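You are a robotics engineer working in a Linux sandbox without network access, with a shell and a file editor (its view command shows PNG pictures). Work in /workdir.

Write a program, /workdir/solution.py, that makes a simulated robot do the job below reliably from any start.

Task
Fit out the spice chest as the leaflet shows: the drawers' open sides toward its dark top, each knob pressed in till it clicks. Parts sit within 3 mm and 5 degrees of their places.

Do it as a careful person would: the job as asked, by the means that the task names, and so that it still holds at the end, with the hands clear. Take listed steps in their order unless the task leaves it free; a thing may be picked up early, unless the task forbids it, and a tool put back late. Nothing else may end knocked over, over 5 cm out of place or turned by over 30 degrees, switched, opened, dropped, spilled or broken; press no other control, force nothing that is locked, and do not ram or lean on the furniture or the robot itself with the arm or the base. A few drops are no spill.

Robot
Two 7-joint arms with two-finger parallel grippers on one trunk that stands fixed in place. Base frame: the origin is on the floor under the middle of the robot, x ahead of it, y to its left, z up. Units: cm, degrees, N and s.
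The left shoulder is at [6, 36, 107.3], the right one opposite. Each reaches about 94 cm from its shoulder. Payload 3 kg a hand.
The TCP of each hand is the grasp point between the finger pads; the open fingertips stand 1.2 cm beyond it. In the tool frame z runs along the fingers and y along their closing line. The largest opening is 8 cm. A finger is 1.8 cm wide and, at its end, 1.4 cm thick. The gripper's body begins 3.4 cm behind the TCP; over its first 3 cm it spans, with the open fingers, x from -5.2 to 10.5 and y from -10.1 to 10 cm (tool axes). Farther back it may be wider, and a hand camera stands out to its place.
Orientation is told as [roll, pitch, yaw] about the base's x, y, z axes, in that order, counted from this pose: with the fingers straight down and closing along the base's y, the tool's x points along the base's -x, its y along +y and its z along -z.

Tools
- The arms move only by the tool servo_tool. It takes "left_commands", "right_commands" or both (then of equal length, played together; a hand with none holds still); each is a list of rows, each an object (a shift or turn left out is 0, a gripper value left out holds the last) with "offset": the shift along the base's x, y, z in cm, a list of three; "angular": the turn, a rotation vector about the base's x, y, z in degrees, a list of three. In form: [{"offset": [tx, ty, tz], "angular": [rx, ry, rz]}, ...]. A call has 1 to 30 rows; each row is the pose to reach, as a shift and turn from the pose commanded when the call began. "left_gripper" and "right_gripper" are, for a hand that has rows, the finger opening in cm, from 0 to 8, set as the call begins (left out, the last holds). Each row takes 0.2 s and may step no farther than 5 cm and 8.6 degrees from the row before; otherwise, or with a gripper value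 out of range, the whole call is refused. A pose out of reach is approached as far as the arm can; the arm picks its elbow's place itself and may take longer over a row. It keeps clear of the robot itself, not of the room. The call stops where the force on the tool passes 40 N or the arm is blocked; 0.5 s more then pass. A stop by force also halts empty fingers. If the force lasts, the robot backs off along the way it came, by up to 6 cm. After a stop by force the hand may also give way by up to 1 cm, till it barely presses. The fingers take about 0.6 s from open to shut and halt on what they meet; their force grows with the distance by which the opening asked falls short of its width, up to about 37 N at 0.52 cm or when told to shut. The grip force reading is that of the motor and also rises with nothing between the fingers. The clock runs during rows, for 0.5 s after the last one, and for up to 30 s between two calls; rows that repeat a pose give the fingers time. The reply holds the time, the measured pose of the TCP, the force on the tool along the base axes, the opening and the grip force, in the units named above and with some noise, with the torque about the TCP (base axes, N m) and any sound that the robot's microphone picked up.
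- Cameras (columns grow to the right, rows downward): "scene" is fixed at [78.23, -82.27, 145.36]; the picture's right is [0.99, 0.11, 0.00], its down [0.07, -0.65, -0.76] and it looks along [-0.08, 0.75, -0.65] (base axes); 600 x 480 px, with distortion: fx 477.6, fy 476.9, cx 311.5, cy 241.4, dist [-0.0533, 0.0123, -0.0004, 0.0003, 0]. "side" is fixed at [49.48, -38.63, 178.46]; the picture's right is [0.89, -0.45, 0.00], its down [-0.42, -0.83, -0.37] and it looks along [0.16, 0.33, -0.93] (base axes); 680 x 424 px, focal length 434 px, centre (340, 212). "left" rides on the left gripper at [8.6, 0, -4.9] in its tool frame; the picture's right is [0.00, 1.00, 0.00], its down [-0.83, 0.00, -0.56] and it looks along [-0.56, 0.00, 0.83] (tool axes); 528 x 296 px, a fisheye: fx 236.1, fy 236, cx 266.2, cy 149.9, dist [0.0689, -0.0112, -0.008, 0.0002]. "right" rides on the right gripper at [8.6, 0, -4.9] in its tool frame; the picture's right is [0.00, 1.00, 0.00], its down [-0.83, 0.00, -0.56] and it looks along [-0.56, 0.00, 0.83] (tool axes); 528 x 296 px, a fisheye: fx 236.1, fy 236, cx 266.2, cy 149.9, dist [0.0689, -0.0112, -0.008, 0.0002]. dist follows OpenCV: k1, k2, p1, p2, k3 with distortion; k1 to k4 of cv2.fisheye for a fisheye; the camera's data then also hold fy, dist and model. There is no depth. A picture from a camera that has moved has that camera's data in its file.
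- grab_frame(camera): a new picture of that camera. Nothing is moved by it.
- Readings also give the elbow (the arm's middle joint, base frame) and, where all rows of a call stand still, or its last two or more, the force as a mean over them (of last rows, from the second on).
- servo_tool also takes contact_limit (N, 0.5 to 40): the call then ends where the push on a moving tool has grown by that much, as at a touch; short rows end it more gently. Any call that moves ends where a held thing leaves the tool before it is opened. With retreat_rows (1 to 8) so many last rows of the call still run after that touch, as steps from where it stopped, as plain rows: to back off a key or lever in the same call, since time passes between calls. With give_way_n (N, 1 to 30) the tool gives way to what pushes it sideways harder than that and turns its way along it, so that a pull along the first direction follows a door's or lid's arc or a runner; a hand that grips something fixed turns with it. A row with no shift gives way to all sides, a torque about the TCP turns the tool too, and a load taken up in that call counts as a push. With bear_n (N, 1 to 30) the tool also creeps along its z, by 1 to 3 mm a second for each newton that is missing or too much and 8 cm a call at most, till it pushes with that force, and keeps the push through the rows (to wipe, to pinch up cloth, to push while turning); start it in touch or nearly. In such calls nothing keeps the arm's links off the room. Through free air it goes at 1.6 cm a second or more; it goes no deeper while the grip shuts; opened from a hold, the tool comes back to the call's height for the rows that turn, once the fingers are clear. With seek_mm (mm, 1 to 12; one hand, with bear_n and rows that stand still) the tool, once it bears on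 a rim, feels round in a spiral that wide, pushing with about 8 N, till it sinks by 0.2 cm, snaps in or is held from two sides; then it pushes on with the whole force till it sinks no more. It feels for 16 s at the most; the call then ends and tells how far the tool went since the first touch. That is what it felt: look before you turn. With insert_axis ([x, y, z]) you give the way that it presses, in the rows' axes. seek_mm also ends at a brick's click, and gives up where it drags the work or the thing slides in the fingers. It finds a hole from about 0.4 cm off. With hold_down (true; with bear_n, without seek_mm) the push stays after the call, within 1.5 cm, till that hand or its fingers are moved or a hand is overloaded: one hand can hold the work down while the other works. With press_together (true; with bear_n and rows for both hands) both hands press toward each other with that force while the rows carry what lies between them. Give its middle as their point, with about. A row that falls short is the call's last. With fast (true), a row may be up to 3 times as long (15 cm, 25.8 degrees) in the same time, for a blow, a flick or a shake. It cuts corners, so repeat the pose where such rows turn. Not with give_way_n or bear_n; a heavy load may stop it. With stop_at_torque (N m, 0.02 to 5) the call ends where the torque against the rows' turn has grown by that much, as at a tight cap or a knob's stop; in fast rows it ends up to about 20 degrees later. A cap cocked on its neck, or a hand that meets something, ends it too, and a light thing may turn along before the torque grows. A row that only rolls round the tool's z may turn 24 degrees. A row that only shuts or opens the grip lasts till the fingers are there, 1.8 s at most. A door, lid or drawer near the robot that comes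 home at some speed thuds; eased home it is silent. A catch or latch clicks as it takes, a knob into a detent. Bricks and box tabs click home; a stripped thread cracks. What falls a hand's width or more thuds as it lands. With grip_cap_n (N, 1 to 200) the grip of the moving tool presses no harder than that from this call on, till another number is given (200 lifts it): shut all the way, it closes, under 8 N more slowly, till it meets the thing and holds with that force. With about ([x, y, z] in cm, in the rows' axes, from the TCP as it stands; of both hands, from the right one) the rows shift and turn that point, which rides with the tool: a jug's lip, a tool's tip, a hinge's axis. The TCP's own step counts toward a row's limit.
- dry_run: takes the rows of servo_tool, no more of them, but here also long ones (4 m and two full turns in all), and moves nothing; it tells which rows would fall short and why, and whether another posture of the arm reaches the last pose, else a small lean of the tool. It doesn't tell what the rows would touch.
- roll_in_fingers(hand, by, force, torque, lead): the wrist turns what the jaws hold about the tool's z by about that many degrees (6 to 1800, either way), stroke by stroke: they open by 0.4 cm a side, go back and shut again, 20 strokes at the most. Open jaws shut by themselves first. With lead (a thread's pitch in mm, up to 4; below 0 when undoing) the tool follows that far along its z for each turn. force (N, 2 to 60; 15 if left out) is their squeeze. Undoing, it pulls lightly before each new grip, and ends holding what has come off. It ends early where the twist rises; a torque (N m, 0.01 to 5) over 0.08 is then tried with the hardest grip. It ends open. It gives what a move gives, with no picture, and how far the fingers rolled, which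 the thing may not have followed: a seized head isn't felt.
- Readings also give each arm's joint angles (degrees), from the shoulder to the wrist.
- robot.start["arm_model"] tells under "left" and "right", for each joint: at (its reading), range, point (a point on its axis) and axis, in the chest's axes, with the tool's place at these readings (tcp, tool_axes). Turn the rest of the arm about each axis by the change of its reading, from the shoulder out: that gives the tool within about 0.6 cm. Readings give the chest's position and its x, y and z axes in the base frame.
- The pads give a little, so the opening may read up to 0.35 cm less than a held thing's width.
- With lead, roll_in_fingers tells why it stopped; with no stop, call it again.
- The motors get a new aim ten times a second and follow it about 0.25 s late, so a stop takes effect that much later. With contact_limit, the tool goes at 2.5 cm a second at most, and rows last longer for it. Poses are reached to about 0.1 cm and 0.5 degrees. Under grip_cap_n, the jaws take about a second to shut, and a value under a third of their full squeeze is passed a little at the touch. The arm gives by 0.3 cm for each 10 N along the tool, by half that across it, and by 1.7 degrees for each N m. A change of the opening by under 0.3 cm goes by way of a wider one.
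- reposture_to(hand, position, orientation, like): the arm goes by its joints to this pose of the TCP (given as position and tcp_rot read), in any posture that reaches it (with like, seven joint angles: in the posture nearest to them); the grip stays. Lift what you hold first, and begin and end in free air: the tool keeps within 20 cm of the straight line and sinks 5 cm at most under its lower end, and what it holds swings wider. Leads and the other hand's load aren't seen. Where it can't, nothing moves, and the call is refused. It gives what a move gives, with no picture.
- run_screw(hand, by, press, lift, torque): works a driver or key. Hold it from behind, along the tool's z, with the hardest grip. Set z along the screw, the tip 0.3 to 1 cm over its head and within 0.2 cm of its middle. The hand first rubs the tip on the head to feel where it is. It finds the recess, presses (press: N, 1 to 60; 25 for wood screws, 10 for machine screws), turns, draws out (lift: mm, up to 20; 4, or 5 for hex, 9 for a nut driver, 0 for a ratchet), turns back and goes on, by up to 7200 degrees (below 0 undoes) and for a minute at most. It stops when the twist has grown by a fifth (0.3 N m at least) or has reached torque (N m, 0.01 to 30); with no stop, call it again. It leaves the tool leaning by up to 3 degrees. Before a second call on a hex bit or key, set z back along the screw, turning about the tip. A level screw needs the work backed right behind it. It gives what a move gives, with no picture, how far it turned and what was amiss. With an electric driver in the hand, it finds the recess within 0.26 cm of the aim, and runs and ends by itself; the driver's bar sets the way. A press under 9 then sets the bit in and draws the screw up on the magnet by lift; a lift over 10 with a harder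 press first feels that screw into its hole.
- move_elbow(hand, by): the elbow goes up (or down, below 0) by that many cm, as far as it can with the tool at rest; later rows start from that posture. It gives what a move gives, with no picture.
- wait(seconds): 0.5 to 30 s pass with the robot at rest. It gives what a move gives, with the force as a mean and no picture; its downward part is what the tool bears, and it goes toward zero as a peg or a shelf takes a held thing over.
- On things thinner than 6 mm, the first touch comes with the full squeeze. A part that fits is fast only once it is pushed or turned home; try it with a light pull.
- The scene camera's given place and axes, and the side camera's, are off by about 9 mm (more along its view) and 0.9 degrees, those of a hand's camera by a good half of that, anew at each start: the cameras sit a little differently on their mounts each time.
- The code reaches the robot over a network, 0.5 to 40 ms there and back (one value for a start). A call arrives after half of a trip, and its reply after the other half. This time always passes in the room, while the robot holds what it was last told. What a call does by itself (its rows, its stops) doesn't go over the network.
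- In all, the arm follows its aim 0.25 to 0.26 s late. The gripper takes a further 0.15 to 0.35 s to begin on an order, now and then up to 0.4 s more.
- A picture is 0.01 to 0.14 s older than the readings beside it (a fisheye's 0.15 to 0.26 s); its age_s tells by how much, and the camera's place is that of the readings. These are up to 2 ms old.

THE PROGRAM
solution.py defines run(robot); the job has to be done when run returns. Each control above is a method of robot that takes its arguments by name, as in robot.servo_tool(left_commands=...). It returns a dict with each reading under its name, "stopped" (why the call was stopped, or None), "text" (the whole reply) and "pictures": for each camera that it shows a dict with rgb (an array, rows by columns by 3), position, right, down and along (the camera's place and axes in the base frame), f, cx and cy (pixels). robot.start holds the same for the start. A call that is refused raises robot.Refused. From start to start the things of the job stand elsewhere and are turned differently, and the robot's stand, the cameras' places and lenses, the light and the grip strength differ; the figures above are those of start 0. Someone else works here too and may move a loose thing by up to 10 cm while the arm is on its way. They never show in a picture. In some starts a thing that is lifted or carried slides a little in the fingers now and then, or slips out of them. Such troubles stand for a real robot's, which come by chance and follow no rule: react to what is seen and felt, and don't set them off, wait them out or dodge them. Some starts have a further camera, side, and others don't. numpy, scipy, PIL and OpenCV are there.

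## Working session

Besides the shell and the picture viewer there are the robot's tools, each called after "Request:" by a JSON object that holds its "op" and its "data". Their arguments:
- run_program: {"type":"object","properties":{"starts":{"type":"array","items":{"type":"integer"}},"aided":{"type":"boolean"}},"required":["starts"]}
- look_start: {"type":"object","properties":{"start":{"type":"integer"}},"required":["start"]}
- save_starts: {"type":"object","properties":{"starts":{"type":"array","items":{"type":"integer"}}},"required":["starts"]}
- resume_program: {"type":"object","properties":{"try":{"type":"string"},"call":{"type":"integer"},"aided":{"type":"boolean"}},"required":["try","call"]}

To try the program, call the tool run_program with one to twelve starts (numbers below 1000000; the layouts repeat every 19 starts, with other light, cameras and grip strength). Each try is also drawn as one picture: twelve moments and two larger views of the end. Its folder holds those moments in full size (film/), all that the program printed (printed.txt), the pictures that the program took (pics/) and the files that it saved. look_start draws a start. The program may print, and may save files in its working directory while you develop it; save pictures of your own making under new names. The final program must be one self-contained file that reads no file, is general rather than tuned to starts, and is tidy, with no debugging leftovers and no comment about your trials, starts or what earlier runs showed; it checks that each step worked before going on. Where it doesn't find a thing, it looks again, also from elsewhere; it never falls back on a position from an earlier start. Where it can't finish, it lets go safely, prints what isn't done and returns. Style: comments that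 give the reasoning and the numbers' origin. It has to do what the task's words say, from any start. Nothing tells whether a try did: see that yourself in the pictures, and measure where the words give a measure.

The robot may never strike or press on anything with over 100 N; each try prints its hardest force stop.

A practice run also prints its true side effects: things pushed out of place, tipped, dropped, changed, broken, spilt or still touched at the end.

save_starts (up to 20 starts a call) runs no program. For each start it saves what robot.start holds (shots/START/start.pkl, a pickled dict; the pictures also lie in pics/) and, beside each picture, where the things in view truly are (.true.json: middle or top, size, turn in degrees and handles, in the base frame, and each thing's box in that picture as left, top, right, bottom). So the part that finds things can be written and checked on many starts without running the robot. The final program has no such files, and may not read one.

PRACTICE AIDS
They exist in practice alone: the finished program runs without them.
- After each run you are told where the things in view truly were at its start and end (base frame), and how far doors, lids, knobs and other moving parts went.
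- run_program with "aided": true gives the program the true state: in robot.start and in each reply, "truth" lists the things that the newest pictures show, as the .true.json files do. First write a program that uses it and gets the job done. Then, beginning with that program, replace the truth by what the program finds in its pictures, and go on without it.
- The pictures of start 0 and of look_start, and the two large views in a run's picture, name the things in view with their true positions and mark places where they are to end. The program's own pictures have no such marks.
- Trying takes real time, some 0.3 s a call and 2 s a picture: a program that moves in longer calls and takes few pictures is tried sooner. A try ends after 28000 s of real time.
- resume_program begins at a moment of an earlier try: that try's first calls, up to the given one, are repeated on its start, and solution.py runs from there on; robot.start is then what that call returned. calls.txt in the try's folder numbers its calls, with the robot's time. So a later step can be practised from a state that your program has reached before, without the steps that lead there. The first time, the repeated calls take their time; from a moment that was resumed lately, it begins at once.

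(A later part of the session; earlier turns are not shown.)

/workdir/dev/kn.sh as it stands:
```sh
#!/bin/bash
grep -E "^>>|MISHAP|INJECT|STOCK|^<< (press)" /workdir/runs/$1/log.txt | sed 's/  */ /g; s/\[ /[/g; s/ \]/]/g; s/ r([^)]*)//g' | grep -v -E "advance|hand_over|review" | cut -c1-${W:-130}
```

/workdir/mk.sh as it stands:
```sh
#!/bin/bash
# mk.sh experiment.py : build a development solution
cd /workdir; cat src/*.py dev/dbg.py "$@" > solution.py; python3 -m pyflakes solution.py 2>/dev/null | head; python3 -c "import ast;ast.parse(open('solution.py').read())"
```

```bash
cd /workdir && sed -n 272,364p src/80_job.py
```

```text
        part = holds[0].thing
        spots = np.array([[x, y, TABLE] for x in range(58, 82, 2) for y in range(-48, 49, 2)], float)
        if part.kind == 'knob' and rank == 0 and tilt_of(part.pose) > 45:
            # The hand that rights a knob ends with its camera below it, so this takes a raised place.
            spots = to_world(self.rest.pose, [[x, y, self.rest.shape.high[2]] for x in (-4, 0, 4) for y in (-3, 3)])
        tops = to_world(self.case.pose, [place[:3, 3] + DEPTH * UP for place in self.vacant(part.kind)])
        lean = 6 * (rank > 0)  # the hand that is to turn it will lean, and needs more room and reach
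        beyond = {hand: np.maximum(0, upright_stretch(hand.side, spots + 2 * part.half[2] * UP) - STRETCH + 2 + lean) / (1 + lean)
                  for hand in self.hands}
        way = np.linalg.norm(spots[:, :2] - part.middle[:2], axis=1)
        costs = (0.03 * way + np.min([beyond[hold.hand] for hold in holds], axis=0)
                 + np.min([beyond[hand] + 0.3 * max(0, upright_stretch(hand.side, tops).min() - STRETCH) for hand in beyond], axis=0))
        if rank == 3:  # only worth it if it opens new ways: elsewhere, and best where both hands reach
            costs += 9 * (way < 8) + 2 * np.max(list(beyond.values()), axis=0)
        turns = np.array([level_pose(0, 0, -TABLE, yaw) @ stance for stance in part.stances(rank) for yaw in range(0, 360, 45)])
        frames = shifted(np.tile(turns, (len(spots), 1, 1, 1)), spots[:, None])
        shapes = solids(part.bounds, shifted(frames, 2.6 * (spots[:, None, 2:] > TABLE + 1) * UP).reshape(-1, 4, 4))
        others = np.concatenate([holds[0].obstacles, grown(self.walls, 2 + lean), reserved])
        room = gaps(shapes, others, 6.0 + lean / 2).reshape(len(spots), -1)
        front = (shapes[:, 0, 3, 0] - (np.abs(shapes[:, 0, :3, 0]) * shapes[:, 0, 4]).sum(axis=1)).reshape(room.shape)
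        costs = np.where((room > 2.5) & (front > self.front + 4), costs[:, None] + 0.5 * (room.max() - room), np.inf)
        symmetries = part.symmetries() if rank or part.kind != 'knob' else [np.eye(4)]
        for _ in range(12):
            best = costs.min(axis=1).argmin()
            free = np.isfinite(costs[best])
            if free.any():
                yield (frames[best, free, None] @ symmetries).reshape(-1, 4, 4), np.repeat(costs[best, free], len(symmetries))
            costs[np.linalg.norm(spots - spots[best], axis=1) < 4.5] = np.inf

    def staging(self, holds, ranks, reserved):
        """A plan that leaves a part on a free spot, as near to upright as one grip gets it, and so that
        the next grip can get it nearer still."""
        holds = [hold for hold in holds if len(hold.grips)]
        for rank in ranks if holds else ():
            part, obstacles = holds[0].thing, holds[0].obstacles
            for goals, costs in self.stands(holds, rank, reserved):
                while plan := cheapest(hold.best(goals, costs, spare=0.2) for hold in holds):
                    if (not plan.hand.reluctance(plan.goal @ plan.grip)
                            and self.leads_on(Thing(part.kind, plan.goal), rank, obstacles, reserved)):
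                        return plan
                    alike = (goals[:, None, :3, :3] * (plan.goal @ part.symmetries())[:, :3, :3]).sum(axis=(2, 3)).max(axis=1) > 2.9
                    costs = np.where(alike, np.inf, costs)
        return None

    def leads_on(self, part, rank, obstacles, reserved):
        """Whether a part left in a stance of this rank could be got into a better one.  A board or
        drawer that is left as it is turned may yet be handed over."""
        if rank == 0 or rank == 3 and part.kind != 'knob':
            return True
        ends = part.better_stances() if rank < 3 else None
        return bool(self.staging([Holds(hand, part, obstacles, ends) for hand in self.hands], range(rank), reserved))

    def set_aside(self, part, reserved=NOTHING, ranks=range(4), holds=None):
        """Put a part on a free spot from which it can be fitted.  Tells whether there was a way to."""
        plan = self.staging(holds or self.holds([part]), ranks, reserved)
        if plan:
            self.take(plan)
            self.put_down(plan.hand, plan.goal)
        return bool(plan)

    def hand_over(self, part):
        """Turn a board or drawer by passing it to the other hand.  Tells whether there was a way to."""
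        place = np.array([self.front + 9, 0, TABLE + 12])
        options = [passing(holds, self.seats(part), place) for holds in self.holds([part]) if part.kind != 'knob']
        give, take = min(filter(None, options), key=lambda plans: plans[0].cost, default=(None, None))
        if give:
            self.take(give)
            part.place, meet = None, give.goal @ inverse(give.hand.hold)
            self.clear_for(give.hand, [meet])
            self.travel(give.hand, meet)
            take.hand.failures.append(give.goal @ take.pick)  # until it has worked
            self.travel(take.hand, drawn_back(part.pose @ take.pick, 8), opening_for(take.width), False)
            self.gauge(give.hand, True)
            self.pinch(take, self.reach(take, drawn_back), drawn_back)
            self.release(give.hand, drawn_back, 8)
        return bool(give)

    def make_way(self, base, needs, reserved=NOTHING):
        """Slide the case or the rest, so that upright fingers reach the points in `needs` (for each
        side) and it is clear of `reserved`; or first move a part that is in its way.  Tells whether
        anything was done."""
        shifts = np.array([[x, y, 0] for x in np.arange(-16, 9.0) for y in np.arange(-30, 31.0)])
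        length = np.linalg.norm(shifts, axis=1)
        limit = np.where(length > 0, STRETCH - 1.0, STRETCH - 0.4)  # once it is slid, leave room for error
        costs = 0.06 * length + 0.3 * (length > 0) + 9 * (base.corners[:, 0].min() + shifts[:, 0] < self.front + 2) * (shifts[:, 0] < 0)
        for side, points in needs.items():
            costs += 2 * np.maximum(0, upright_stretch(side, np.array(points)[:, None] + shifts).max(axis=0) - limit)
        if base is self.rest:  # it is no part of the chest, so it has to end within 5 cm of where it stood
            astray = np.linalg.norm(self.drawn + shifts, axis=1)
            costs += (astray > 4.3) * (0.5 + 0.1 * astray)
        ends = solids(base.bounds, shifted(np.tile(base.pose, (len(shifts), 1, 1)), shifts))
        costs += 9 * (gaps(ends, reserved) < 0.5)
        order = np.flatnonzero(costs <= costs[length == 0])
```

```bash
cd /workdir && ./mk.sh && tail -5 solution.py && tail -20 runs/026_start105/printed.txt; sed -n 460,475p runs/026_start105/calls.txt | cut -c1-200; wc -l runs/026_start105/calls.txt; tail -20 runs/030_start105/printed.txt
```

```text
    st=p['state']; j.front,j.walls,j.drawn=st['front'],walls_at(st['walls'][1,3,1]-st['walls'][1,4,1]),st['drawn']
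    for t,(k,T,lost,signs,place) in zip(j.things,st['things']):
        t.pose,t.lost,t.signs,t.place=T,lost,signs,place; t.host=j.case if place is not None else None; t.home=place is not None
    for h in j.hands:
        d=st['hands'][h.side]; h.camera.mount[:]=d['mount']; h.camera.bench=d['bench']; h.hold,h.width=d['hold'],d['width']; h.held=None if d['held'] is None else j.things[d['held']]
The chest is fitted out.
460 670.8 s grab_frame
461 674.9 s servo_tool
462 676.0 s servo_tool
463 677.4 s servo_tool
464 678.7 s servo_tool
465 679.4 s servo_tool
466 681.7 s servo_tool
467 684.1 s servo_tool
468 684.8 s servo_tool
469 690.3 s servo_tool
470 691.4 s move_elbow
471 693.3 s servo_tool
472 694.5 s move_elbow
473 695.5 s wait
474 695.5 s grab_frame
475 697.0 s servo_tool
616 runs/026_start105/calls.txt
Trouble: dropped on purpose.
Trouble: dropped on purpose.
Trouble: dropped on purpose.
Trouble: dropped on purpose.
Trouble: no grip gets the knob to its place.
Trouble: no grip gets the knob to its place.
Trouble: no grip gets the knob to its place.
Trouble: no grip gets the knob to its place.
Trouble: no grip gets the knob to its place.
Trouble: no grip gets the knob to its place.
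Trouble: no grip gets the knob to its place.
Not fitted: knob, knob.
```

```bash
cd /workdir && dev/kn.sh 026_start105 | head -80; ls runs/026_start105 runs/030_start105; cat dev/knobs.py | head -40
```

```text
STOCK c(73.6,2.3,7) wd(57.6,-14.7,-89)[-2. 3.] sd(66.5,-31.2,144)[-2. 2.] sd(79.9,-30.0,-154)[0. 6.] sd(68.8,-16.2,106)[-8. 8.] sd
>> grasp right wide drawer@[57.6 -14.7 77.6] cost 1.1 w 4.5 at [57.64 -14.72 80.4] [-0. 0. 91.]
>> put_down right [66. -44. 74.]
>> slide case@[73.6 2.3 78.1] [-5. 0. 0.]
>> grasp left case@[73.6 2.3 78.1] cost 0.1 w 1.2 at [65.49 1.3 80.78] [0. -0. -83.]
STOCK c(68.8,2.4,7) wd(66.0,-43.9,179)[-2. 3.] sd(66.5,-31.2,144)[-2. 2.] sd(79.9,-30.0,-154)[-3. 6.] sd(68.7,-16.2,106)[-8. 8.] s
>> grasp left lower shelf@[86.1 36.4 78.2] cost 0.9 w 0.8 at [86.14 36.38 81.1] [0. 0. -81.]
>> insert left [0. -2.7 0.58]
<< press left lower shelf@[69.2 -0.2 78.1] = 
>> grasp left upper shelf@[80.2 35.4 78.2] cost 0.0 w 0.8 at [80.22 35.39 81.1] [0. -0. -80.]
>> insert left [0. 2.7 0.58]
<< press left upper shelf@[68.4 5.1 78.1] = 
>> grasp left divider@[73.7 37.7 78.2] cost 0.0 w 0.6 at [73.73 37.67 81.1] [0. -0. -80.]
>> insert left [0. 5.4 0.58]
<< press left divider@[68.2 7.8 78.1] = 
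>> grasp left divider@[74.9 30.9 78.2] cost 0.0 w 0.6 at [74.89 30.92 81.1] [-0. -0. -80.]
>> insert left [0. 0. 0.58]
<< press left divider@[68.9 2.4 78.1] = 
>> grasp right small drawer@[68.7 -16.2 77.6] cost 0.2 w 4.5 at [68.74 -16.23 80.4] [-0. 0. 106.]
>> insert right [-3.95 -0. 0.58]
<< press right small drawer@[64.9 2. 78.2] = 
>> grasp right small drawer@[66.5 -31.2 77.6] cost 0.2 w 4.5 at [66.48 -31.16 80.4] [0. -0. 144.]
>> insert right [3.95 0. 0.58]
<< press right small drawer@[72.7 3. 78.2] = 
>> grasp right small drawer@[79.9 -30. 77.6] cost 0.5 w 4.5 at [79.92 -30.01 80.8] [0. 0. 26.]
>> insert right [-3.95 5.4 0.58]
<< press right small drawer@[64.2 7.2 78.2] = 
>> grasp right small drawer@[93.5 -21.1 77.6] cost 7.7 w 4.5 at [91.41 -19. 80.1] [-13. -29. -42.]
>> put_down right [80. -22. 74.]
>> grasp right small drawer@[79.9 -22.1 77.6] cost 0.7 w 4.5 at [79.91 -22.05 80.8] [-7. -0. 91.]
>> insert right [3.95 5.4 0.58]
<< press right small drawer@[72. 8.3 78.2] = 
>> grasp right wide drawer@[66. -43.9 77.6] cost 0.2 w 4.5 at [65.98 -43.9 80.4] [0. 0. -1.]
>> insert right [0. -5.4 0.58]
<< press right wide drawer@[69.5 -2.8 78.2] = 
>> grasp left knob@[78.5 48.5 75.5] cost 0.4 w 1.8 at [78.55 48.49 76.75] [0. 0. 55.]
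>> insert left [0. -5.4 6.68]
<< press left knob@[69.5 -2.7 82.2] = 
>> grasp left knob@[72.9 47.5 75.5] cost 0.4 w 1.8 at [72.89 47.55 76.75] [0. -0. 53.]
>> insert left [3.95 0. 6.68]
<< press left knob@[72.8 3.1 82.2] = 
>> grasp left knob@[68. 20.1 75.5] cost 0.4 w 1.8 at [67.99 20.08 76.75] [0. -0. -74.]
>> insert left [3.95 5.4 6.68]
<< press left knob@[72.2 8.4 82.2] = 
>> grasp left knob@[57.7 40.6 75.5] cost 0.4 w 1.8 at [57.7 40.6 76.75] [0. 0. 17.]
>> insert left [-3.95 5.4 6.68]
<< press left knob@[64.3 7.5 82.2] = 
>> grasp left knob@[90.2 16.3 75.5] cost 3.7 w 1.8 at [89.91 16.33 76.99] [-5. -22. -14.]
>> insert left [-3.95 -0. 6.68]
<< press left knob@[65. 2.1 82.2] = 
>> inspect
runs/026_start105:
calls.txt
film
film.png
log.pkl
log.txt
pics
printed.txt
solution.py

runs/030_start105:
calls.txt
film
film.png
log.pkl
log.txt
pics
printed.txt
solution.py
FROM={100:('026_start100',92),103:('026_start103',75),105:('026_start105',87),107:('026_start107',89)}
def prepare(j): restore(j,*FROM[START])
RNG=np.random.default_rng(START+SEED); SEEN=set(); _ins=Job.insert
def ins(s,h,place):
    t=h.held; n=sum(x.home for x in s.all('knob'))
    if n in SEEN: return _ins(s,h,place)
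    SEEN.add(n)
    for _ in range(4000):
        p=np.array([RNG.uniform(57,91),RNG.uniform(-20,42),TABLE+RNG.uniform(4,8)]); k=Thing('knob',pose((p[0],p[1],TABLE)))
        g=gaps(solids(k.bounds,k.pose)[None],np.concatenate([s.obstacles(t),solids(s.case.bounds,s.case.pose)]),9)[0]
        if not (1.2<g<3.5 if n%2==0 else g>2 and 85<p[0]): continue
        T=shifted(POKES,p+2*UP); c=strain(h.side,T)+np.where(gaps(h.solids(T),np.concatenate([s.obstacles(),TAKEN[h.side]]))>1,0,np.inf)+np.where(stretch(h.side,shifted(T,4*UP))>STRETCH,np.inf,0)
        if np.isfinite(c.min()) and s.way(h,T[c.argmin()],None): break
    log('INJECT',n,p); s.clear_for(h,[T[c.argmin()]]); s.travel(h,T[c.argmin()]); h.held=None; h.set_opening(4); t.pose=k.pose; t.lost=True
    raise Mishap('dropped on purpose',t.middle)
Job.insert=ins
```

Request:
{"op": "run_program", "data": {"starts": [109]}}

```text
start 109: the program ran to its end; ended at 988 s after 701 calls; force stops 0; side effects: none; picture: runs/031_start109/film.png
truly, at the start (base frame, cm): spice chest case middle [69.3, -3.1, 78.1], turned 88.0 degrees; one-groove shelf middle [87.4, 25.7, 78.2], turned -86.0 degrees; two-groove shelf middle [81.5, 25.3, 78.2], turned -86.0 degrees; divider middle [75.3, 28.2, 78.2], turned -86.0 degrees; divider middle [75.7, 21.6, 78.2], turned -86.0 degrees; wide drawer middle [70.7, -20.4, 77.5], turned 164.0 degrees; small drawer middle [67.4, -30.5, 77.5], turned 73.0 degrees; small drawer middle [86.1, -7.7, 77.5], turned -21.0 degrees; small drawer middle [77.2, -41.5, 77.5], turned 66.0 degrees; small drawer middle [95.8, -29.6, 77.5], turned 115.0 degrees; drawer knob middle [76.4, 43.4, 75.5], turned -154.0 degrees; drawer knob middle [61.1, 9.9, 75.5], turned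 -80.0 degrees; drawer knob middle [56.1, 17.2, 75.5], turned 102.0 degrees; drawer knob middle [74.0, 15.2, 75.5], turned 32.0 degrees; drawer knob middle [83.3, 38.9, 75.5], turned 22.0 degrees; knob rack middle [63.0, 25.5, 74.9], turned -90.0 degrees
truly, at the end (base frame, cm): spice chest case middle [69.1, -3.2, 78.1], turned 88.0 degrees; one-groove shelf middle [71.8, -3.4, 78.1], turned 88.0 degrees; two-groove shelf middle [66.4, -3.1, 78.1], turned -92.0 degrees; divider middle [63.7, -3.0, 78.1], turned 178.0 degrees; divider middle [69.1, -3.3, 78.1], turned -3.0 degrees; wide drawer middle [74.5, -3.4, 78.1], turned 88.0 degrees; small drawer middle [69.3, 0.7, 78.1], turned 88.0 degrees; small drawer middle [63.9, 1.0, 78.1], turned 88.0 degrees; small drawer middle [69.0, -7.2, 78.1], turned 87.0 degrees; small drawer middle [63.6, -7.0, 78.1], turned 88.0 degrees; drawer knob middle [63.9, 1.0, 82.2], turned 77.0 degrees; drawer knob middle [74.5, -3.4, 82.2], turned -126.0 degrees; drawer knob middle [63.6, -7.0, 82.2], turned 52.0 degrees; drawer knob middle [69.3, 0.7, 82.2], turned 33.0 degrees; drawer knob middle [69.0, -7.2, 82.2], turned -51.0 degrees; knob rack middle [63.0, 25.5, 74.9], turned -90.0 degrees
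Trouble: the upper shelf slipped out of the fingers.
Trouble: the knob slipped out of the fingers.
The chest is fitted out.
```

View /workdir/runs/030_start105/film.png

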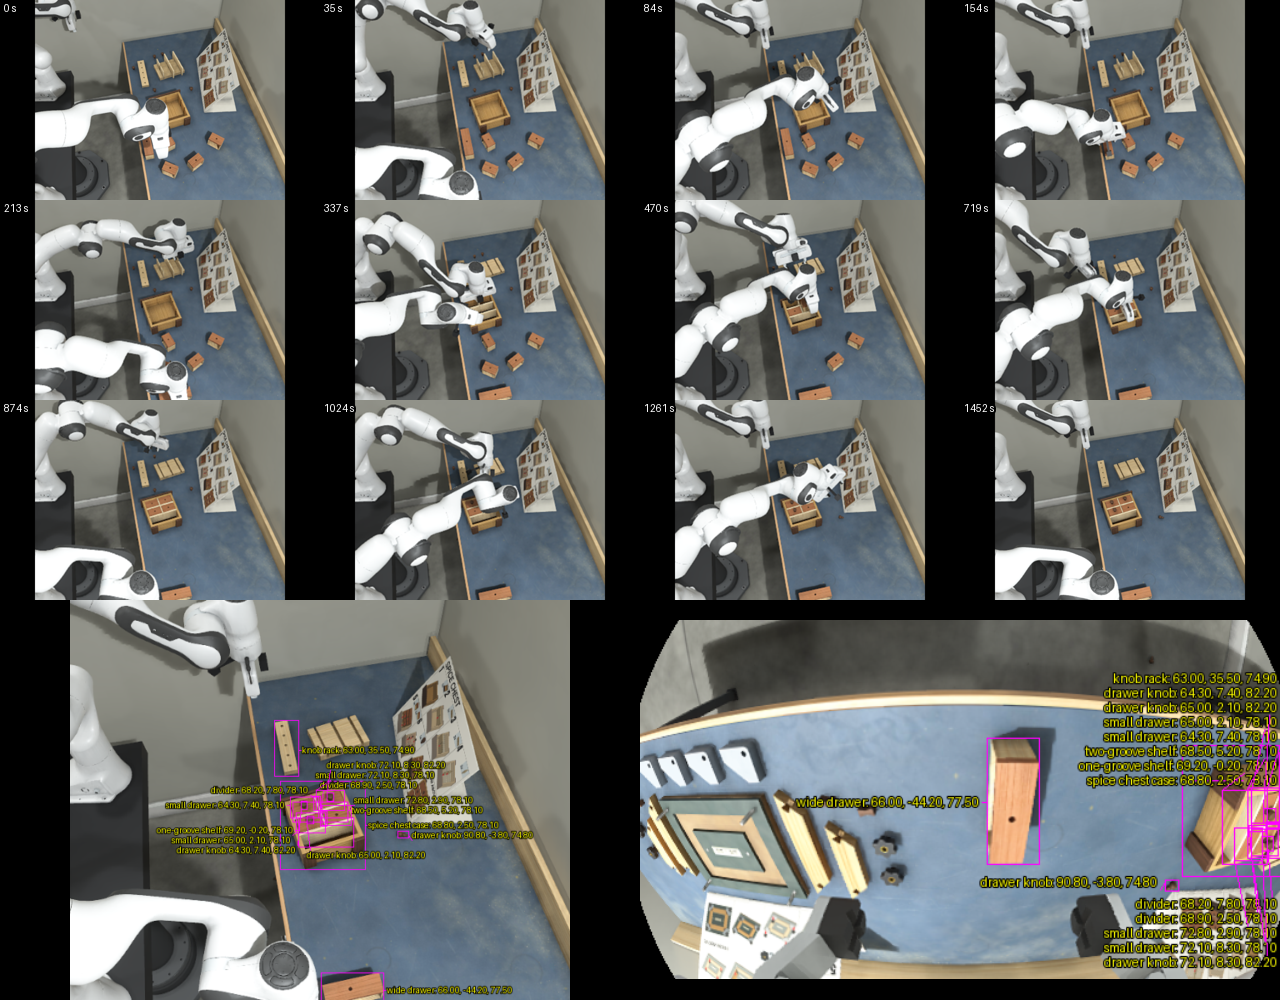

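```bash
cd /workdir && grep -n -E "^>> (grasp|insert)|<< press| pic +8[5-9] " runs/026_start105/log.txt | sed 's/  */ /g' | cut -c1-140 | sed -n 22,45p; head -30 runs/030_start105/log.txt | cut -c1-200
```

```text
362:>> insert right [-3.95 5.4 0.58]
390:<< press right small drawer@[64.2 7.2 78.2] = 
392:>> grasp right small drawer@[ 93.5 -21.1 77.6] cost 7.7 w 4.5 at [ 91.41 -19. 80.1 ] [-13. -29. -42.]
424:>> grasp right small drawer@[ 79.9 -22.1 77.6] cost 0.7 w 4.5 at [ 79.91 -22.05 80.8 ] [-7. -0. 91.]
435:>> insert right [3.95 5.4 0.58]
463:<< press right small drawer@[72. 8.3 78.2] = 
465:>> grasp right wide drawer@[ 66. -43.9 77.6] cost 0.2 w 4.5 at [ 65.98 -43.9 80.4 ] [ 0. 0. -1.]
477:>> insert right [ 0. -5.4 0.58]
490:#458 pic 85 right
491:#460 pic 86 left
503:<< press right wide drawer@[69.5 -2.8 78.2] = 
505:>> grasp left knob@[78.5 48.5 75.5] cost 0.4 w 1.8 at [78.55 48.49 76.75] [ 0. 0. 55.]
510:#474 pic 87 left
514:#479 pic 88 left
518:>> insert left [ 0. -5.4 6.68]
525:#488 pic 89 left
541:<< press left knob@[69.5 -2.7 82.2] = 
543:>> grasp left knob@[72.9 47.5 75.5] cost 0.4 w 1.8 at [72.89 47.55 76.75] [ 0. -0. 53.]
555:>> insert left [3.95 0. 6.68]
575:<< press left knob@[72.8 3.1 82.2] = 
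577:>> grasp left knob@[68. 20.1 75.5] cost 0.4 w 1.8 at [67.99 20.08 76.75] [ 0. -0. -74.]
587:>> insert left [3.95 5.4 6.68]
606:<< press left knob@[72.2 8.4 82.2] = 
608:>> grasp left knob@[57.7 40.6 75.5] cost 0.4 w 1.8 at [57.7 40.6 76.75] [ 0. 0. 17.]
>> advance knob
>> grasp left knob@[78.5 48.5 75.5] cost 0.4 w 1.8 at [78.55 48.49 76.75] [ 0.  0. 55.]
#1 690.1 l n15 {'gripper': 3.3} [74.71 37.97 88.05] [-9.3  0.7 13. ] F [ 0.3 -0.8  0.5] o 3.35 
#2 691.1 l n0 {'by': 20} [74.73 37.96 88.  ] [-9.3  0.6 12.8] F [0.1 0.1 0. ] o 3.35 ['left hand out of reach, approached as far as the arm can: row 1']
#3 693.1 l n7  [78.57 48.49 83.8 ] [ 0.   0.1 55. ] F [ 0.5 -0.2  0.2] o 3.35 
#4 694.1 l n0 {'by': 20} [78.58 48.47 83.79] [ 0.1  0.2 54.9] F [-0.7  0.4 -0.3] o 3.35 ['left hand out of reach, approached as far as the arm can: row 1']
#6 pic 0 left
<< confirm knob@[78.6 48.6 75.5]  = 0.85 moved [0.04 0.09] -0.3
#7 696.5 l n4  [78.59 48.52 79.34] [ 0.1  0.2 54.9] F [ 1.  -0.1  0.1] o 3.35 
#9 699.5 l n7 {'t_limit': 5} [78.62 48.54 76.69] [ 0.1  0.2 54.9] F [ 0.2 -0.3  0.3] o 3.35 
#11 pic 1 left
<< confirm knob@[78.6 48.6 75.5]  = 0.43 moved [-0.03  0.01] -0.1
#12 701.8 l n1 {'gripper': 0.0} [78.64 48.53 76.75] [ 0.1  0.2 54.4] F [ 0.1  0.  -0.3] o 1.78 
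#13 703.3 l n5  [78.6  48.53 79.25] [ 0.1  0.2 54.4] F [ 0.9  0.3 -0.1] o 1.78 
INJECT 0 [57.41 20.12 78.13]
#14 707.9 l n10  [61.43 25.41 84.88] [-0.4  0.  10.4] F [-0.1 -0.9  0.2] o 1.78 
#15 709.0 l n3  [57.4  20.12 81.41] [-0.2 -0.2  0. ] F [-1.2 -0.1 -0.3] o 1.78 
#16 710.9 l n1 {'gripper': 4.0} [57.39 20.03 81.28] [-0.2 -0.2 -0.1] F [-0.4 -0.2 -0.2] o 3.99 
!! MISHAP advance dropped on purpose [57.41 20.12 75.5 ]
>> review [57.41 20.12 75.5 ]
#17 714.1 l n12 {'gripper': 8.0} [56.09 27.27 99.35] [ -0.1   4.2 -80.1] F [0.7 0.1 0.4] o 7.98 ['heard: thud, thud']
#19 pic 2 left
#20 718.8 l n15 {'gripper': 8.0} [52.35 16.5  99.35] [-0.4  3.1 28.8] F [0.5 0.2 0.7] o 7.98 
#21 719.8 l n2  [51.89 15.39 99.39] [-0.1  3.9 40.2] F [0.3 0.4 0.3] o 7.98 
#23 pic 3 left
<< confirm case@[68.8  2.5 78.1]  = 0.68 moved [ 0.02 -0.12] -0.8
<< confirm rack@[63.  35.4 75. ]  = 0.83 moved [-0.01  0.04] -0.1
<< confirm knob@[57.7 40.6 75.5]  = 0.75 moved [0.05 0.05] 0.1
<< confirm knob@[67.9 20.1 75.5]  = 0.73 moved [-0.08  0.06] 0.0
#24 724.7 l n12 {'gripper': 8.0} [49.64 17.9  99.02] [ 14.7   7.1 -24.7] F [-1.1  0.8  0.4] o 7.98 
```

```bash
cd /workdir && cat src/10_head.py src/20_shapes.py src/25_kit.py
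```

```text
"""Fit out the spice chest: two shelves, two dividers, five drawers and five knobs.

Units are cm, degrees and N.  A pose is a 4 x 4 matrix in the robot's base frame.
"""
import collections
import functools
import itertools

import cv2
import numpy as np
from scipy import ndimage
from scipy.spatial import cKDTree
from scipy.spatial.transform import Rotation

cv2.setNumThreads(1)

TABLE = 74.0  # height of the bench top
UP = np.array([0, 0, 1.0])


# ---------------------------------------------------------------------------------------------
# Poses
# ---------------------------------------------------------------------------------------------
def pose(position=(0, 0, 0), turn=(0, 0, 0)):
    """Pose from a position and a rotation vector."""
    result = np.eye(4)
    result[:3, :3] = Rotation.from_rotvec(turn, degrees=True).as_matrix()
    result[:3, 3] = position
    return result


def level_pose(x, y, z, yaw):
    return pose((x, y, z), (0, 0, yaw))


def inverse(frame):
    return np.linalg.inv(frame)


def rigid(frame):
    """The pose with the rounding errors of many products taken out of its axes."""
    return pose(frame[:3, 3], Rotation.from_matrix(frame[:3, :3]).as_rotvec(degrees=True))


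def to_world(frame, points):
    return np.asarray(points, float) @ frame[:3, :3].T + frame[:3, 3]


def to_local(frame, points):
    return (np.asarray(points, float) - frame[:3, 3]) @ frame[:3, :3]


def shifted(frames, shift):
    result = frames.copy()
    result[..., :3, 3] += shift
    return result


def turn_between(first, second):
    """Rotation vector, in base axes, that takes the first pose's axes to the second's."""
    return Rotation.from_matrix(second[:3, :3] @ first[:3, :3].T).as_rotvec(degrees=True)


def yaw_of(frame):
    return np.degrees(np.arctan2(frame[1, 0], frame[0, 0]))


def tilt_of(frame):
    return np.degrees(np.arccos(np.clip(frame[2, 2], -1, 1)))


def wrapped(angle):
    return (angle + 180) % 360 - 180


def ramp(value, low, high):
    return np.clip((value - low) / (high - low), 0, 1)


def unit(vectors):
    return vectors / (np.linalg.norm(vectors, axis=-1, keepdims=True) + 1e-12)


# ---------------------------------------------------------------------------------------------
# Shapes.  All sizes were measured on the kit in close-up pictures.  Each shape stands on z = 0
# with its middle on the z axis; +y is the side that has to face the chest's dark top.
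# ---------------------------------------------------------------------------------------------
def box(x0, x1, y0, y1, z0, z1):
    return np.sort([[x0, y0, z0], [x1, y1, z1]], axis=0).astype(float)


def depth_in(boxes, points):
    """For each point and box: how far the point lies inside it (negative: outside)."""
    points = points[:, None]
    return np.minimum(points - boxes[:, 0], boxes[:, 1] - points).min(axis=2)


class Boards:
    """A thing made of boxes.  Boxes in `darker` are of another wood, so their joints show."""

    def __init__(self, boxes, darker=(), holes=(), spacing=0.4):
        self.boxes = np.array(list(boxes) + list(darker))
        self.low, self.high = self.boxes[:, 0].min(axis=0), self.boxes[:, 1].max(axis=0)
        wood = np.array([1] * len(boxes) + [2] * len(darker))
        points, tangents = [], []
        for corners, axis in itertools.product(self.boxes, range(3)):
            across = [k for k in range(3) if k != axis]
            count = max(1, int((corners[1, axis] - corners[0, axis]) / spacing))
            for sides in itertools.product((0, 1), repeat=2):
                line = np.zeros((count, 3))
                line[:, axis] = np.linspace(*corners[:, axis], 2 * count + 1)[1::2]
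                line[:, across] = corners[sides, across]
                # Probe the four quarters round the edge: it shows unless it is buried or lies
                # in a flat face of one wood.
                quarters = []
                for signs in itertools.product((-0.01, 0.01), repeat=2):
                    probe = line.copy()
                    probe[:, across] += signs
                    quarters.append(((depth_in(self.boxes, probe) > 0) * wood).max(axis=1))
                quarters = np.array(quarters)
                filled = (quarters > 0).sum(axis=0)
                shows = (filled % 2 == 1) | ((filled == 2) & (quarters.sum(axis=0) == 3))
                points += list(line[shows])
                tangents += [np.eye(3)[axis]] * shows.sum()
        for x, y, radius in holes:
            for angle in np.radians(np.arange(0, 360, 30)):
                points.append([x + radius * np.cos(angle), y + radius * np.sin(angle), self.high[2]])
                tangents.append([-np.sin(angle), np.cos(angle), 0])
        self.points, self.tangents = np.array(points), np.array(tangents)
        spots = []
        for (corners, kind), axis, side in itertools.product(zip(self.boxes, wood), range(3), (0, 1)):
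            lines = [np.linspace(low, high, 2 * int(1 + (high - low) / 2) + 1)[1::2] for low, high in corners.T]
            lines[axis] = [corners[side, axis] + (0.01 if side else -0.01)]
            spots += [[*spot, *np.eye(3)[axis] * (2 * side - 1), kind] for spot in itertools.product(*lines)]
        self.spots = np.array(spots)[depth_in(self.boxes, np.array(spots)[:, :3]).max(axis=1) < 0]

    def faces(self, eye):
        """Points on the faces that can be seen well from `eye`, and which of them are of the darker wood."""
        spots = self.spots[(unit(eye - self.spots[:, :3]) * self.spots[:, 3:6]).sum(axis=1) > 0.25]
        spots = spots[~behind(self.boxes, eye, spots[:, :3])]
        return spots[:, :3], spots[:, 6] == 2

    def edges(self, eye):
        """Points on the edges that can be seen from `eye`, and the edges' directions there."""
        shows = ~behind(self.boxes, eye, self.points)
        return self.points[shows], self.tangents[shows]


class Turned:
    """A thing turned on a lathe, as convex pieces given by (height, radius) pairs."""

    def __init__(self, pieces):
        angles = np.radians(np.arange(0, 360, 10))
        self.pieces = [np.array([[r * np.cos(a), r * np.sin(a), z] for z, r in piece for a in angles])
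                       for piece in pieces]
        self.points = np.vstack(self.pieces)
        self.low, self.high = self.points.min(axis=0), self.points.max(axis=0)
        self.boxes = np.array([[p.min(axis=0), p.max(axis=0)] for p in self.pieces]) * [0.9, 0.9, 1]

    def faces(self, eye):
        """Points that lie well within the outline from every side.  All of it is of dark wood."""
        points = np.array([[0, 0, 0.7], [0, 0, 1.2], [0, 0, 1.8], [0, 0, 2.6]]
                          + [[x, y, 2.3] for x in (-0.4, 0.4) for y in (-0.4, 0.4)])
        return points, np.ones(len(points), bool)

    def edges(self, eye):
        """Points on the outline as seen from `eye`, and the outline's directions there."""
        ahead = unit((self.low + self.high) / 2 - eye)
        sideways = unit(np.cross(ahead, np.eye(3)[np.argmin(np.abs(ahead))]))
        axes = np.array([sideways, np.cross(ahead, sideways)]).T
        distance = np.linalg.norm(eye)

        def flat(points):
            return ((points - eye) @ axes / ((points - eye) @ ahead)[:, None] * distance).astype(np.float32)

        hulls = [piece[cv2.convexHull(flat(piece), returnPoints=False)[:, 0]] for piece in self.pieces]
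        points, tangents = [], []
        for hull in hulls:
            ring = np.vstack([hull, hull[:1]])
            way = np.r_[0, np.cumsum(np.linalg.norm(np.diff(flat(ring), axis=0), axis=1))]
            stops = np.arange(0.05, way[-1], 0.16)
            on = np.array([np.interp(stops, way, ring[:, k]) for k in range(3)]).T
            along = unit(np.diff(ring, axis=0))[np.searchsorted(way, stops) - 1]
            others = [flat(other) for other in hulls if other is not hull]
            outer = [all(cv2.pointPolygonTest(other, tuple(map(float, p)), True) < -0.04 for other in others)
                     for p in flat(on)]
            points.append(on[outer])
            tangents.append(along[outer])
        return np.vstack(points), np.vstack(tangents)


def behind(boxes, eye, points):
    """Which points one of the boxes hides from the eye.  The boxes are shaved by 0.02 so that
    they do not hide their own edges."""
    rays = points - eye
    rays = np.where(np.abs(rays) < 1e-9, 1e-9, rays)[:, None]
    first, second = (boxes[:, 0] + 0.02 - eye) / rays, (boxes[:, 1] - 0.02 - eye) / rays
    enter, leave = np.minimum(first, second).max(axis=2), np.maximum(first, second).min(axis=2)
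    return ((enter < leave) & (enter < 1) & (leave > 0)).any(axis=1)


FLOOR, RIM = 0.58, 7.58  # heights of the inside of the case's back panel and of its walls
DEPTH = 7.0  # height of every shelf, divider and drawer
SHELF_Y = 2.7  # the shelves' grooves lie this far to either side of the case's middle
REST_FLOOR = 0.7  # height of the bottom of the three slots in the rest


def case_shape():
    """The case lies on its back: 15.2 x 15.4 inside, walls 1.2 thick, a dark top and dark feet."""
    walls = [box(-8.8, 8.8, -8.9, 8.9, 0, FLOOR), box(-7.6, 7.6, -8.9, -7.7, FLOOR, RIM),
             box(-0.33, 0.33, 7.92, 8.9, FLOOR, RIM)]
    dark = [box(-9.53, 9.53, 8.9, 9.83, 0, 8.15)]
    for side in (-1, 1):
        walls += [box(side * 8.0, side * 8.8, -8.9, 8.9, FLOOR, RIM), box(side * 0.33, side * 7.6, 7.7, 8.9, FLOOR, RIM)]
        for y0, y1 in ((-8.9, -SHELF_Y - 0.43), (-SHELF_Y + 0.43, SHELF_Y - 0.43), (SHELF_Y + 0.43, 8.9)):
            walls.append(box(side * 7.6, side * 8.0, y0, y1, FLOOR, RIM))
        dark.append(box(side * 5.24, side * 8.8, -9.8, -8.9, 0, RIM))
    return Boards(walls, dark, spacing=0.6)


def shelf_shape(grooved_sides):
    """15.9 x 0.8, with a groove 0.66 wide and 0.22 deep down the middle of the given faces."""
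    web = [side * (0.18 if side in grooved_sides else 0.4) for side in (-1, 1)]
    return Boards([box(-7.95, -0.33, -0.4, 0.4, 0, DEPTH), box(0.33, 7.95, -0.4, 0.4, 0, DEPTH),
                   box(-7.95, 7.95, *web, 0, DEPTH)])


def drawer_shape(half_length):
    """A drawer stands on its back, with its red front up and its open side toward +y."""
    x, y, foot, front = half_length - 0.02, 2.23, 0.2, 5.8  # the back's edges are bevelled by `foot`
    sides = [box(side * x, side * (x - 0.48), -y, y, foot, front) for side in (-1, 1)]
    return Boards(sides + [box(-x, x, -y, -y + 0.4, foot, front), box(-x, x, -y, y, foot, 0.45)],
                  [box(-half_length, half_length, -2.26, 2.26, front, DEPTH)], holes=[(0, 0, 0.32)])


SHAPES = {
    'case': case_shape(),
    'lower shelf': shelf_shape((1,)),
    'upper shelf': shelf_shape((-1, 1)),
    'divider': Boards([box(-2.5, 2.5, -0.3, 0.3, 0, DEPTH)], spacing=0.3),
    'small drawer': drawer_shape(3.57),
    'wide drawer': drawer_shape(7.52),
    'knob': Turned([[(0, 0.3), (0.9, 0.33)], [(0.9, 0.64), (1.1, 0.63), (1.5, 0.42)],
                    [(1.5, 0.42), (2.0, 0.91), (2.6, 0.92), (2.85, 0.65), (3.0, 0.2)]]),
    'rest': Boards([box(-6, 6, -8.5, 8.5, 0, REST_FLOOR)]
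                   + [box(-6, 6, side * y0, side * y1, 0, 2.5) for side in (-1, 1) for y0, y1 in ((0.5, 5.5), (6.5, 8.5))],
                   spacing=0.6),
    'rack': Boards([box(-10.5, 10.5, -2.2, 2.2, 0, 1.9)], holes=[(4.2 * k, 0, 0.32) for k in range(-2, 3)],
                   spacing=0.6),
}
HEAD, HEAD_RADIUS, PEG = 2.3, 0.92, 0.9  # of a knob: height of its head's middle, its radius, its peg's length
LYING = 76  # degrees from upright, for a knob that lies on its head and its collar
BOARDS = ('lower shelf', 'upper shelf', 'divider')


class Thing:
    """A thing of the job, where it is believed to be."""

    def __init__(self, kind, frame):
        self.kind, self.shape, self.pose = kind, SHAPES[kind], frame
        self.centre, self.half = (self.shape.low + self.shape.high) / 2, (self.shape.high - self.shape.low) / 2
        self.radius = np.linalg.norm(self.half)
        self.host = None  # the case, once it is in there
        self.place = None  # its pose in the case, once it is on its way there
        self.signs = np.zeros(2)  # log odds that its -y and its +y face is open, or grooved
        self.lost = False  # it is not where `pose` says, and has yet to be found
        self.home = False  # it has been felt to be all the way down in its place

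    @property
    def middle(self):
        return to_world(self.pose, self.centre)

    @property
    def corners(self):
        return to_world(self.pose, list(itertools.product(*zip(self.shape.low, self.shape.high))))

    @property
    def top(self):
        """The point straight above its middle."""
        return self.middle + UP * (self.half / (np.abs(self.pose[2, :3]) + 1e-9)).min()

    @property
    def upright(self):
        return (abs(self.pose[2, 2]) if self.kind in BOARDS else self.pose[2, 2]) > 0.99

    @property
    def bounds(self):
        return np.array([[self.shape.low, self.shape.high]])

    def half_turn(self, axis):
        """A half turn about one of the axes through its middle, in its own frame."""
        return pose(self.centre) @ pose(turn=180 * np.eye(3)[axis]) @ pose(-self.centre)

    def symmetries(self):
        """The turns, in its own frame, that leave it as it was."""
        if self.kind == 'knob':
            return [level_pose(0, 0, 0, yaw) for yaw in range(0, 360, 30)]
        axes = {'lower shelf': (1,), 'upper shelf': (0, 1, 2), 'divider': (0, 1, 2)}.get(self.kind, ())
        return [np.eye(4)] + [self.half_turn(axis) for axis in axes]

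    def stances(self, rank):
        """Ways to leave it on the bench with its middle over the origin: upright, or one or two regrasps
        short of that.  The last resort is to leave it as it is turned."""
        if self.kind == 'knob':  # one that stands on its head is tipped until it rolls over
            turns = [[(0, 0, 0)], [(0, LYING, 0)], [(0, 115, 0)]]
        else:
            turns = [[(0, 0, 0)], [(0, 90, 0), (0, -90, 0)], [(90, 0, 0), (-90, 0, 0)] + [(180, 0, 0)] * ('drawer' in self.kind)]
        turns.append([turn_between(np.eye(4), self.pose)])
        frames = [pose(turn=turn) @ pose(-self.centre * [1, 1, rank > 0]) for turn in turns[rank]]
        return [shifted(frame, (TABLE - min(0, to_world(frame, self.shape.points)[:, 2].min())) * UP) for frame in frames]

    def better_stances(self):
        """All poses that are nearer to upright than its own."""
        ranks = [np.array([stance @ turn for stance in self.stances(rank) for turn in self.symmetries()]) for rank in range(3)]
        return np.vstack(ranks[:max(1, np.argmax([(frames[:, 2, :3] @ self.pose[2, :3]).max() for frames in ranks]))])

    def bedded(self):
        """The pose in which it would lie on the bare bench, and how far it has to tip for that."""
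        up, options = self.pose[2, :3], []
        for stance in self.stances(0) + self.stances(1) + self.stances(2) * (self.kind != 'knob'):
            for wanted in (stance @ self.symmetries())[:, 2, :3]:
                if self.kind == 'knob':  # it may have rolled any way about its axis
                    wanted = unit(up * [1, 1, 0]) * np.hypot(*wanted[:2]) + wanted[2] * UP
                angle = np.degrees(np.arccos(np.clip(up @ wanted, -1, 1)))
                turn = pose(np.r_[self.middle[:2], to_world(stance, self.centre)[2]], angle * unit(np.cross(self.pose[:3, :3] @ wanted, UP)))
                options.append((turn @ pose(-self.middle) @ self.pose, angle))
        return min(options, key=lambda option: option[1])

    def bed_down(self):
        """If it very nearly rests on the bench, take it that it does."""
        frame, angle = self.bedded()
        if angle < (14 if self.kind == 'knob' else 4.5) and abs(self.middle - to_world(frame, self.centre))[2] < 0.35:
            self.pose = frame

    def turn_round(self):
        """Exchange the beliefs about its two faces."""
        self.pose, self.signs = self.pose @ self.half_turn(2), self.signs[::-1].copy()


# The leaflet's steps in their order, with the places of the parts in the case's frame.
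STEPS = {'lower shelf': [pose((0, -SHELF_Y, FLOOR))],
         'upper shelf': [pose((0, SHELF_Y, FLOOR))],
         'divider': [level_pose(0, y, FLOOR, 90) for y in (0, 2 * SHELF_Y)],
         'small drawer': [pose((x, y, FLOOR)) for y in (0, 2 * SHELF_Y) for x in (-3.95, 3.95)],
         'wide drawer': [pose((0, -2 * SHELF_Y, FLOOR))]}
STEPS['knob'] = [place @ pose((0, 0, DEPTH - PEG)) for place in STEPS['small drawer'] + STEPS['wide drawer']]


def entry_of(kind):
    """How far above its seat a part meets its opening."""
    return PEG if kind == 'knob' else DEPTH


# The hand in the tool frame, from the stated spans and from pictures of it: body, the box on its
# back, camera, camera stalk, flange; then the three parts of each finger, shut.
HAND = np.array([box(-2.2, 2.2, -10.2, 10.2, -5.4, -3.4), box(-3.2, 3.2, -10.2, 10.2, -10.5, -5.4),
                 box(-5.3, -2, -2, 2, -8.5, -4.3), box(6.3, 10.8, -2, 2, -8.5, -3.3), box(2, 7, -1, 1, -10, -6),
                 box(-5.5, 5.5, -5.5, 5.5, -26, -10.5)]
                + [box(-x, x, 0, side * y, z0, z1) for side in (-1, 1)
                   for x, y, z0, z1 in ((0.9, 1.5, -0.6, 1.2), (1.05, 2.3, -1.9, -0.6), (1.1, 3.0, -3.4, -1.9))])
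FINGER_SIDE = np.repeat([0, -1, 1], [6, 3, 3])
FINGERS = FINGER_SIDE != 0
FINGERTIP = 1.2  # beyond the TCP


def hand_boxes(opening):
    """The hand's boxes for one opening, or for an array of them."""
    return HAND + np.multiply.outer(opening, FINGER_SIDE / 2)[..., None, None] * [0, 1, 0]
```

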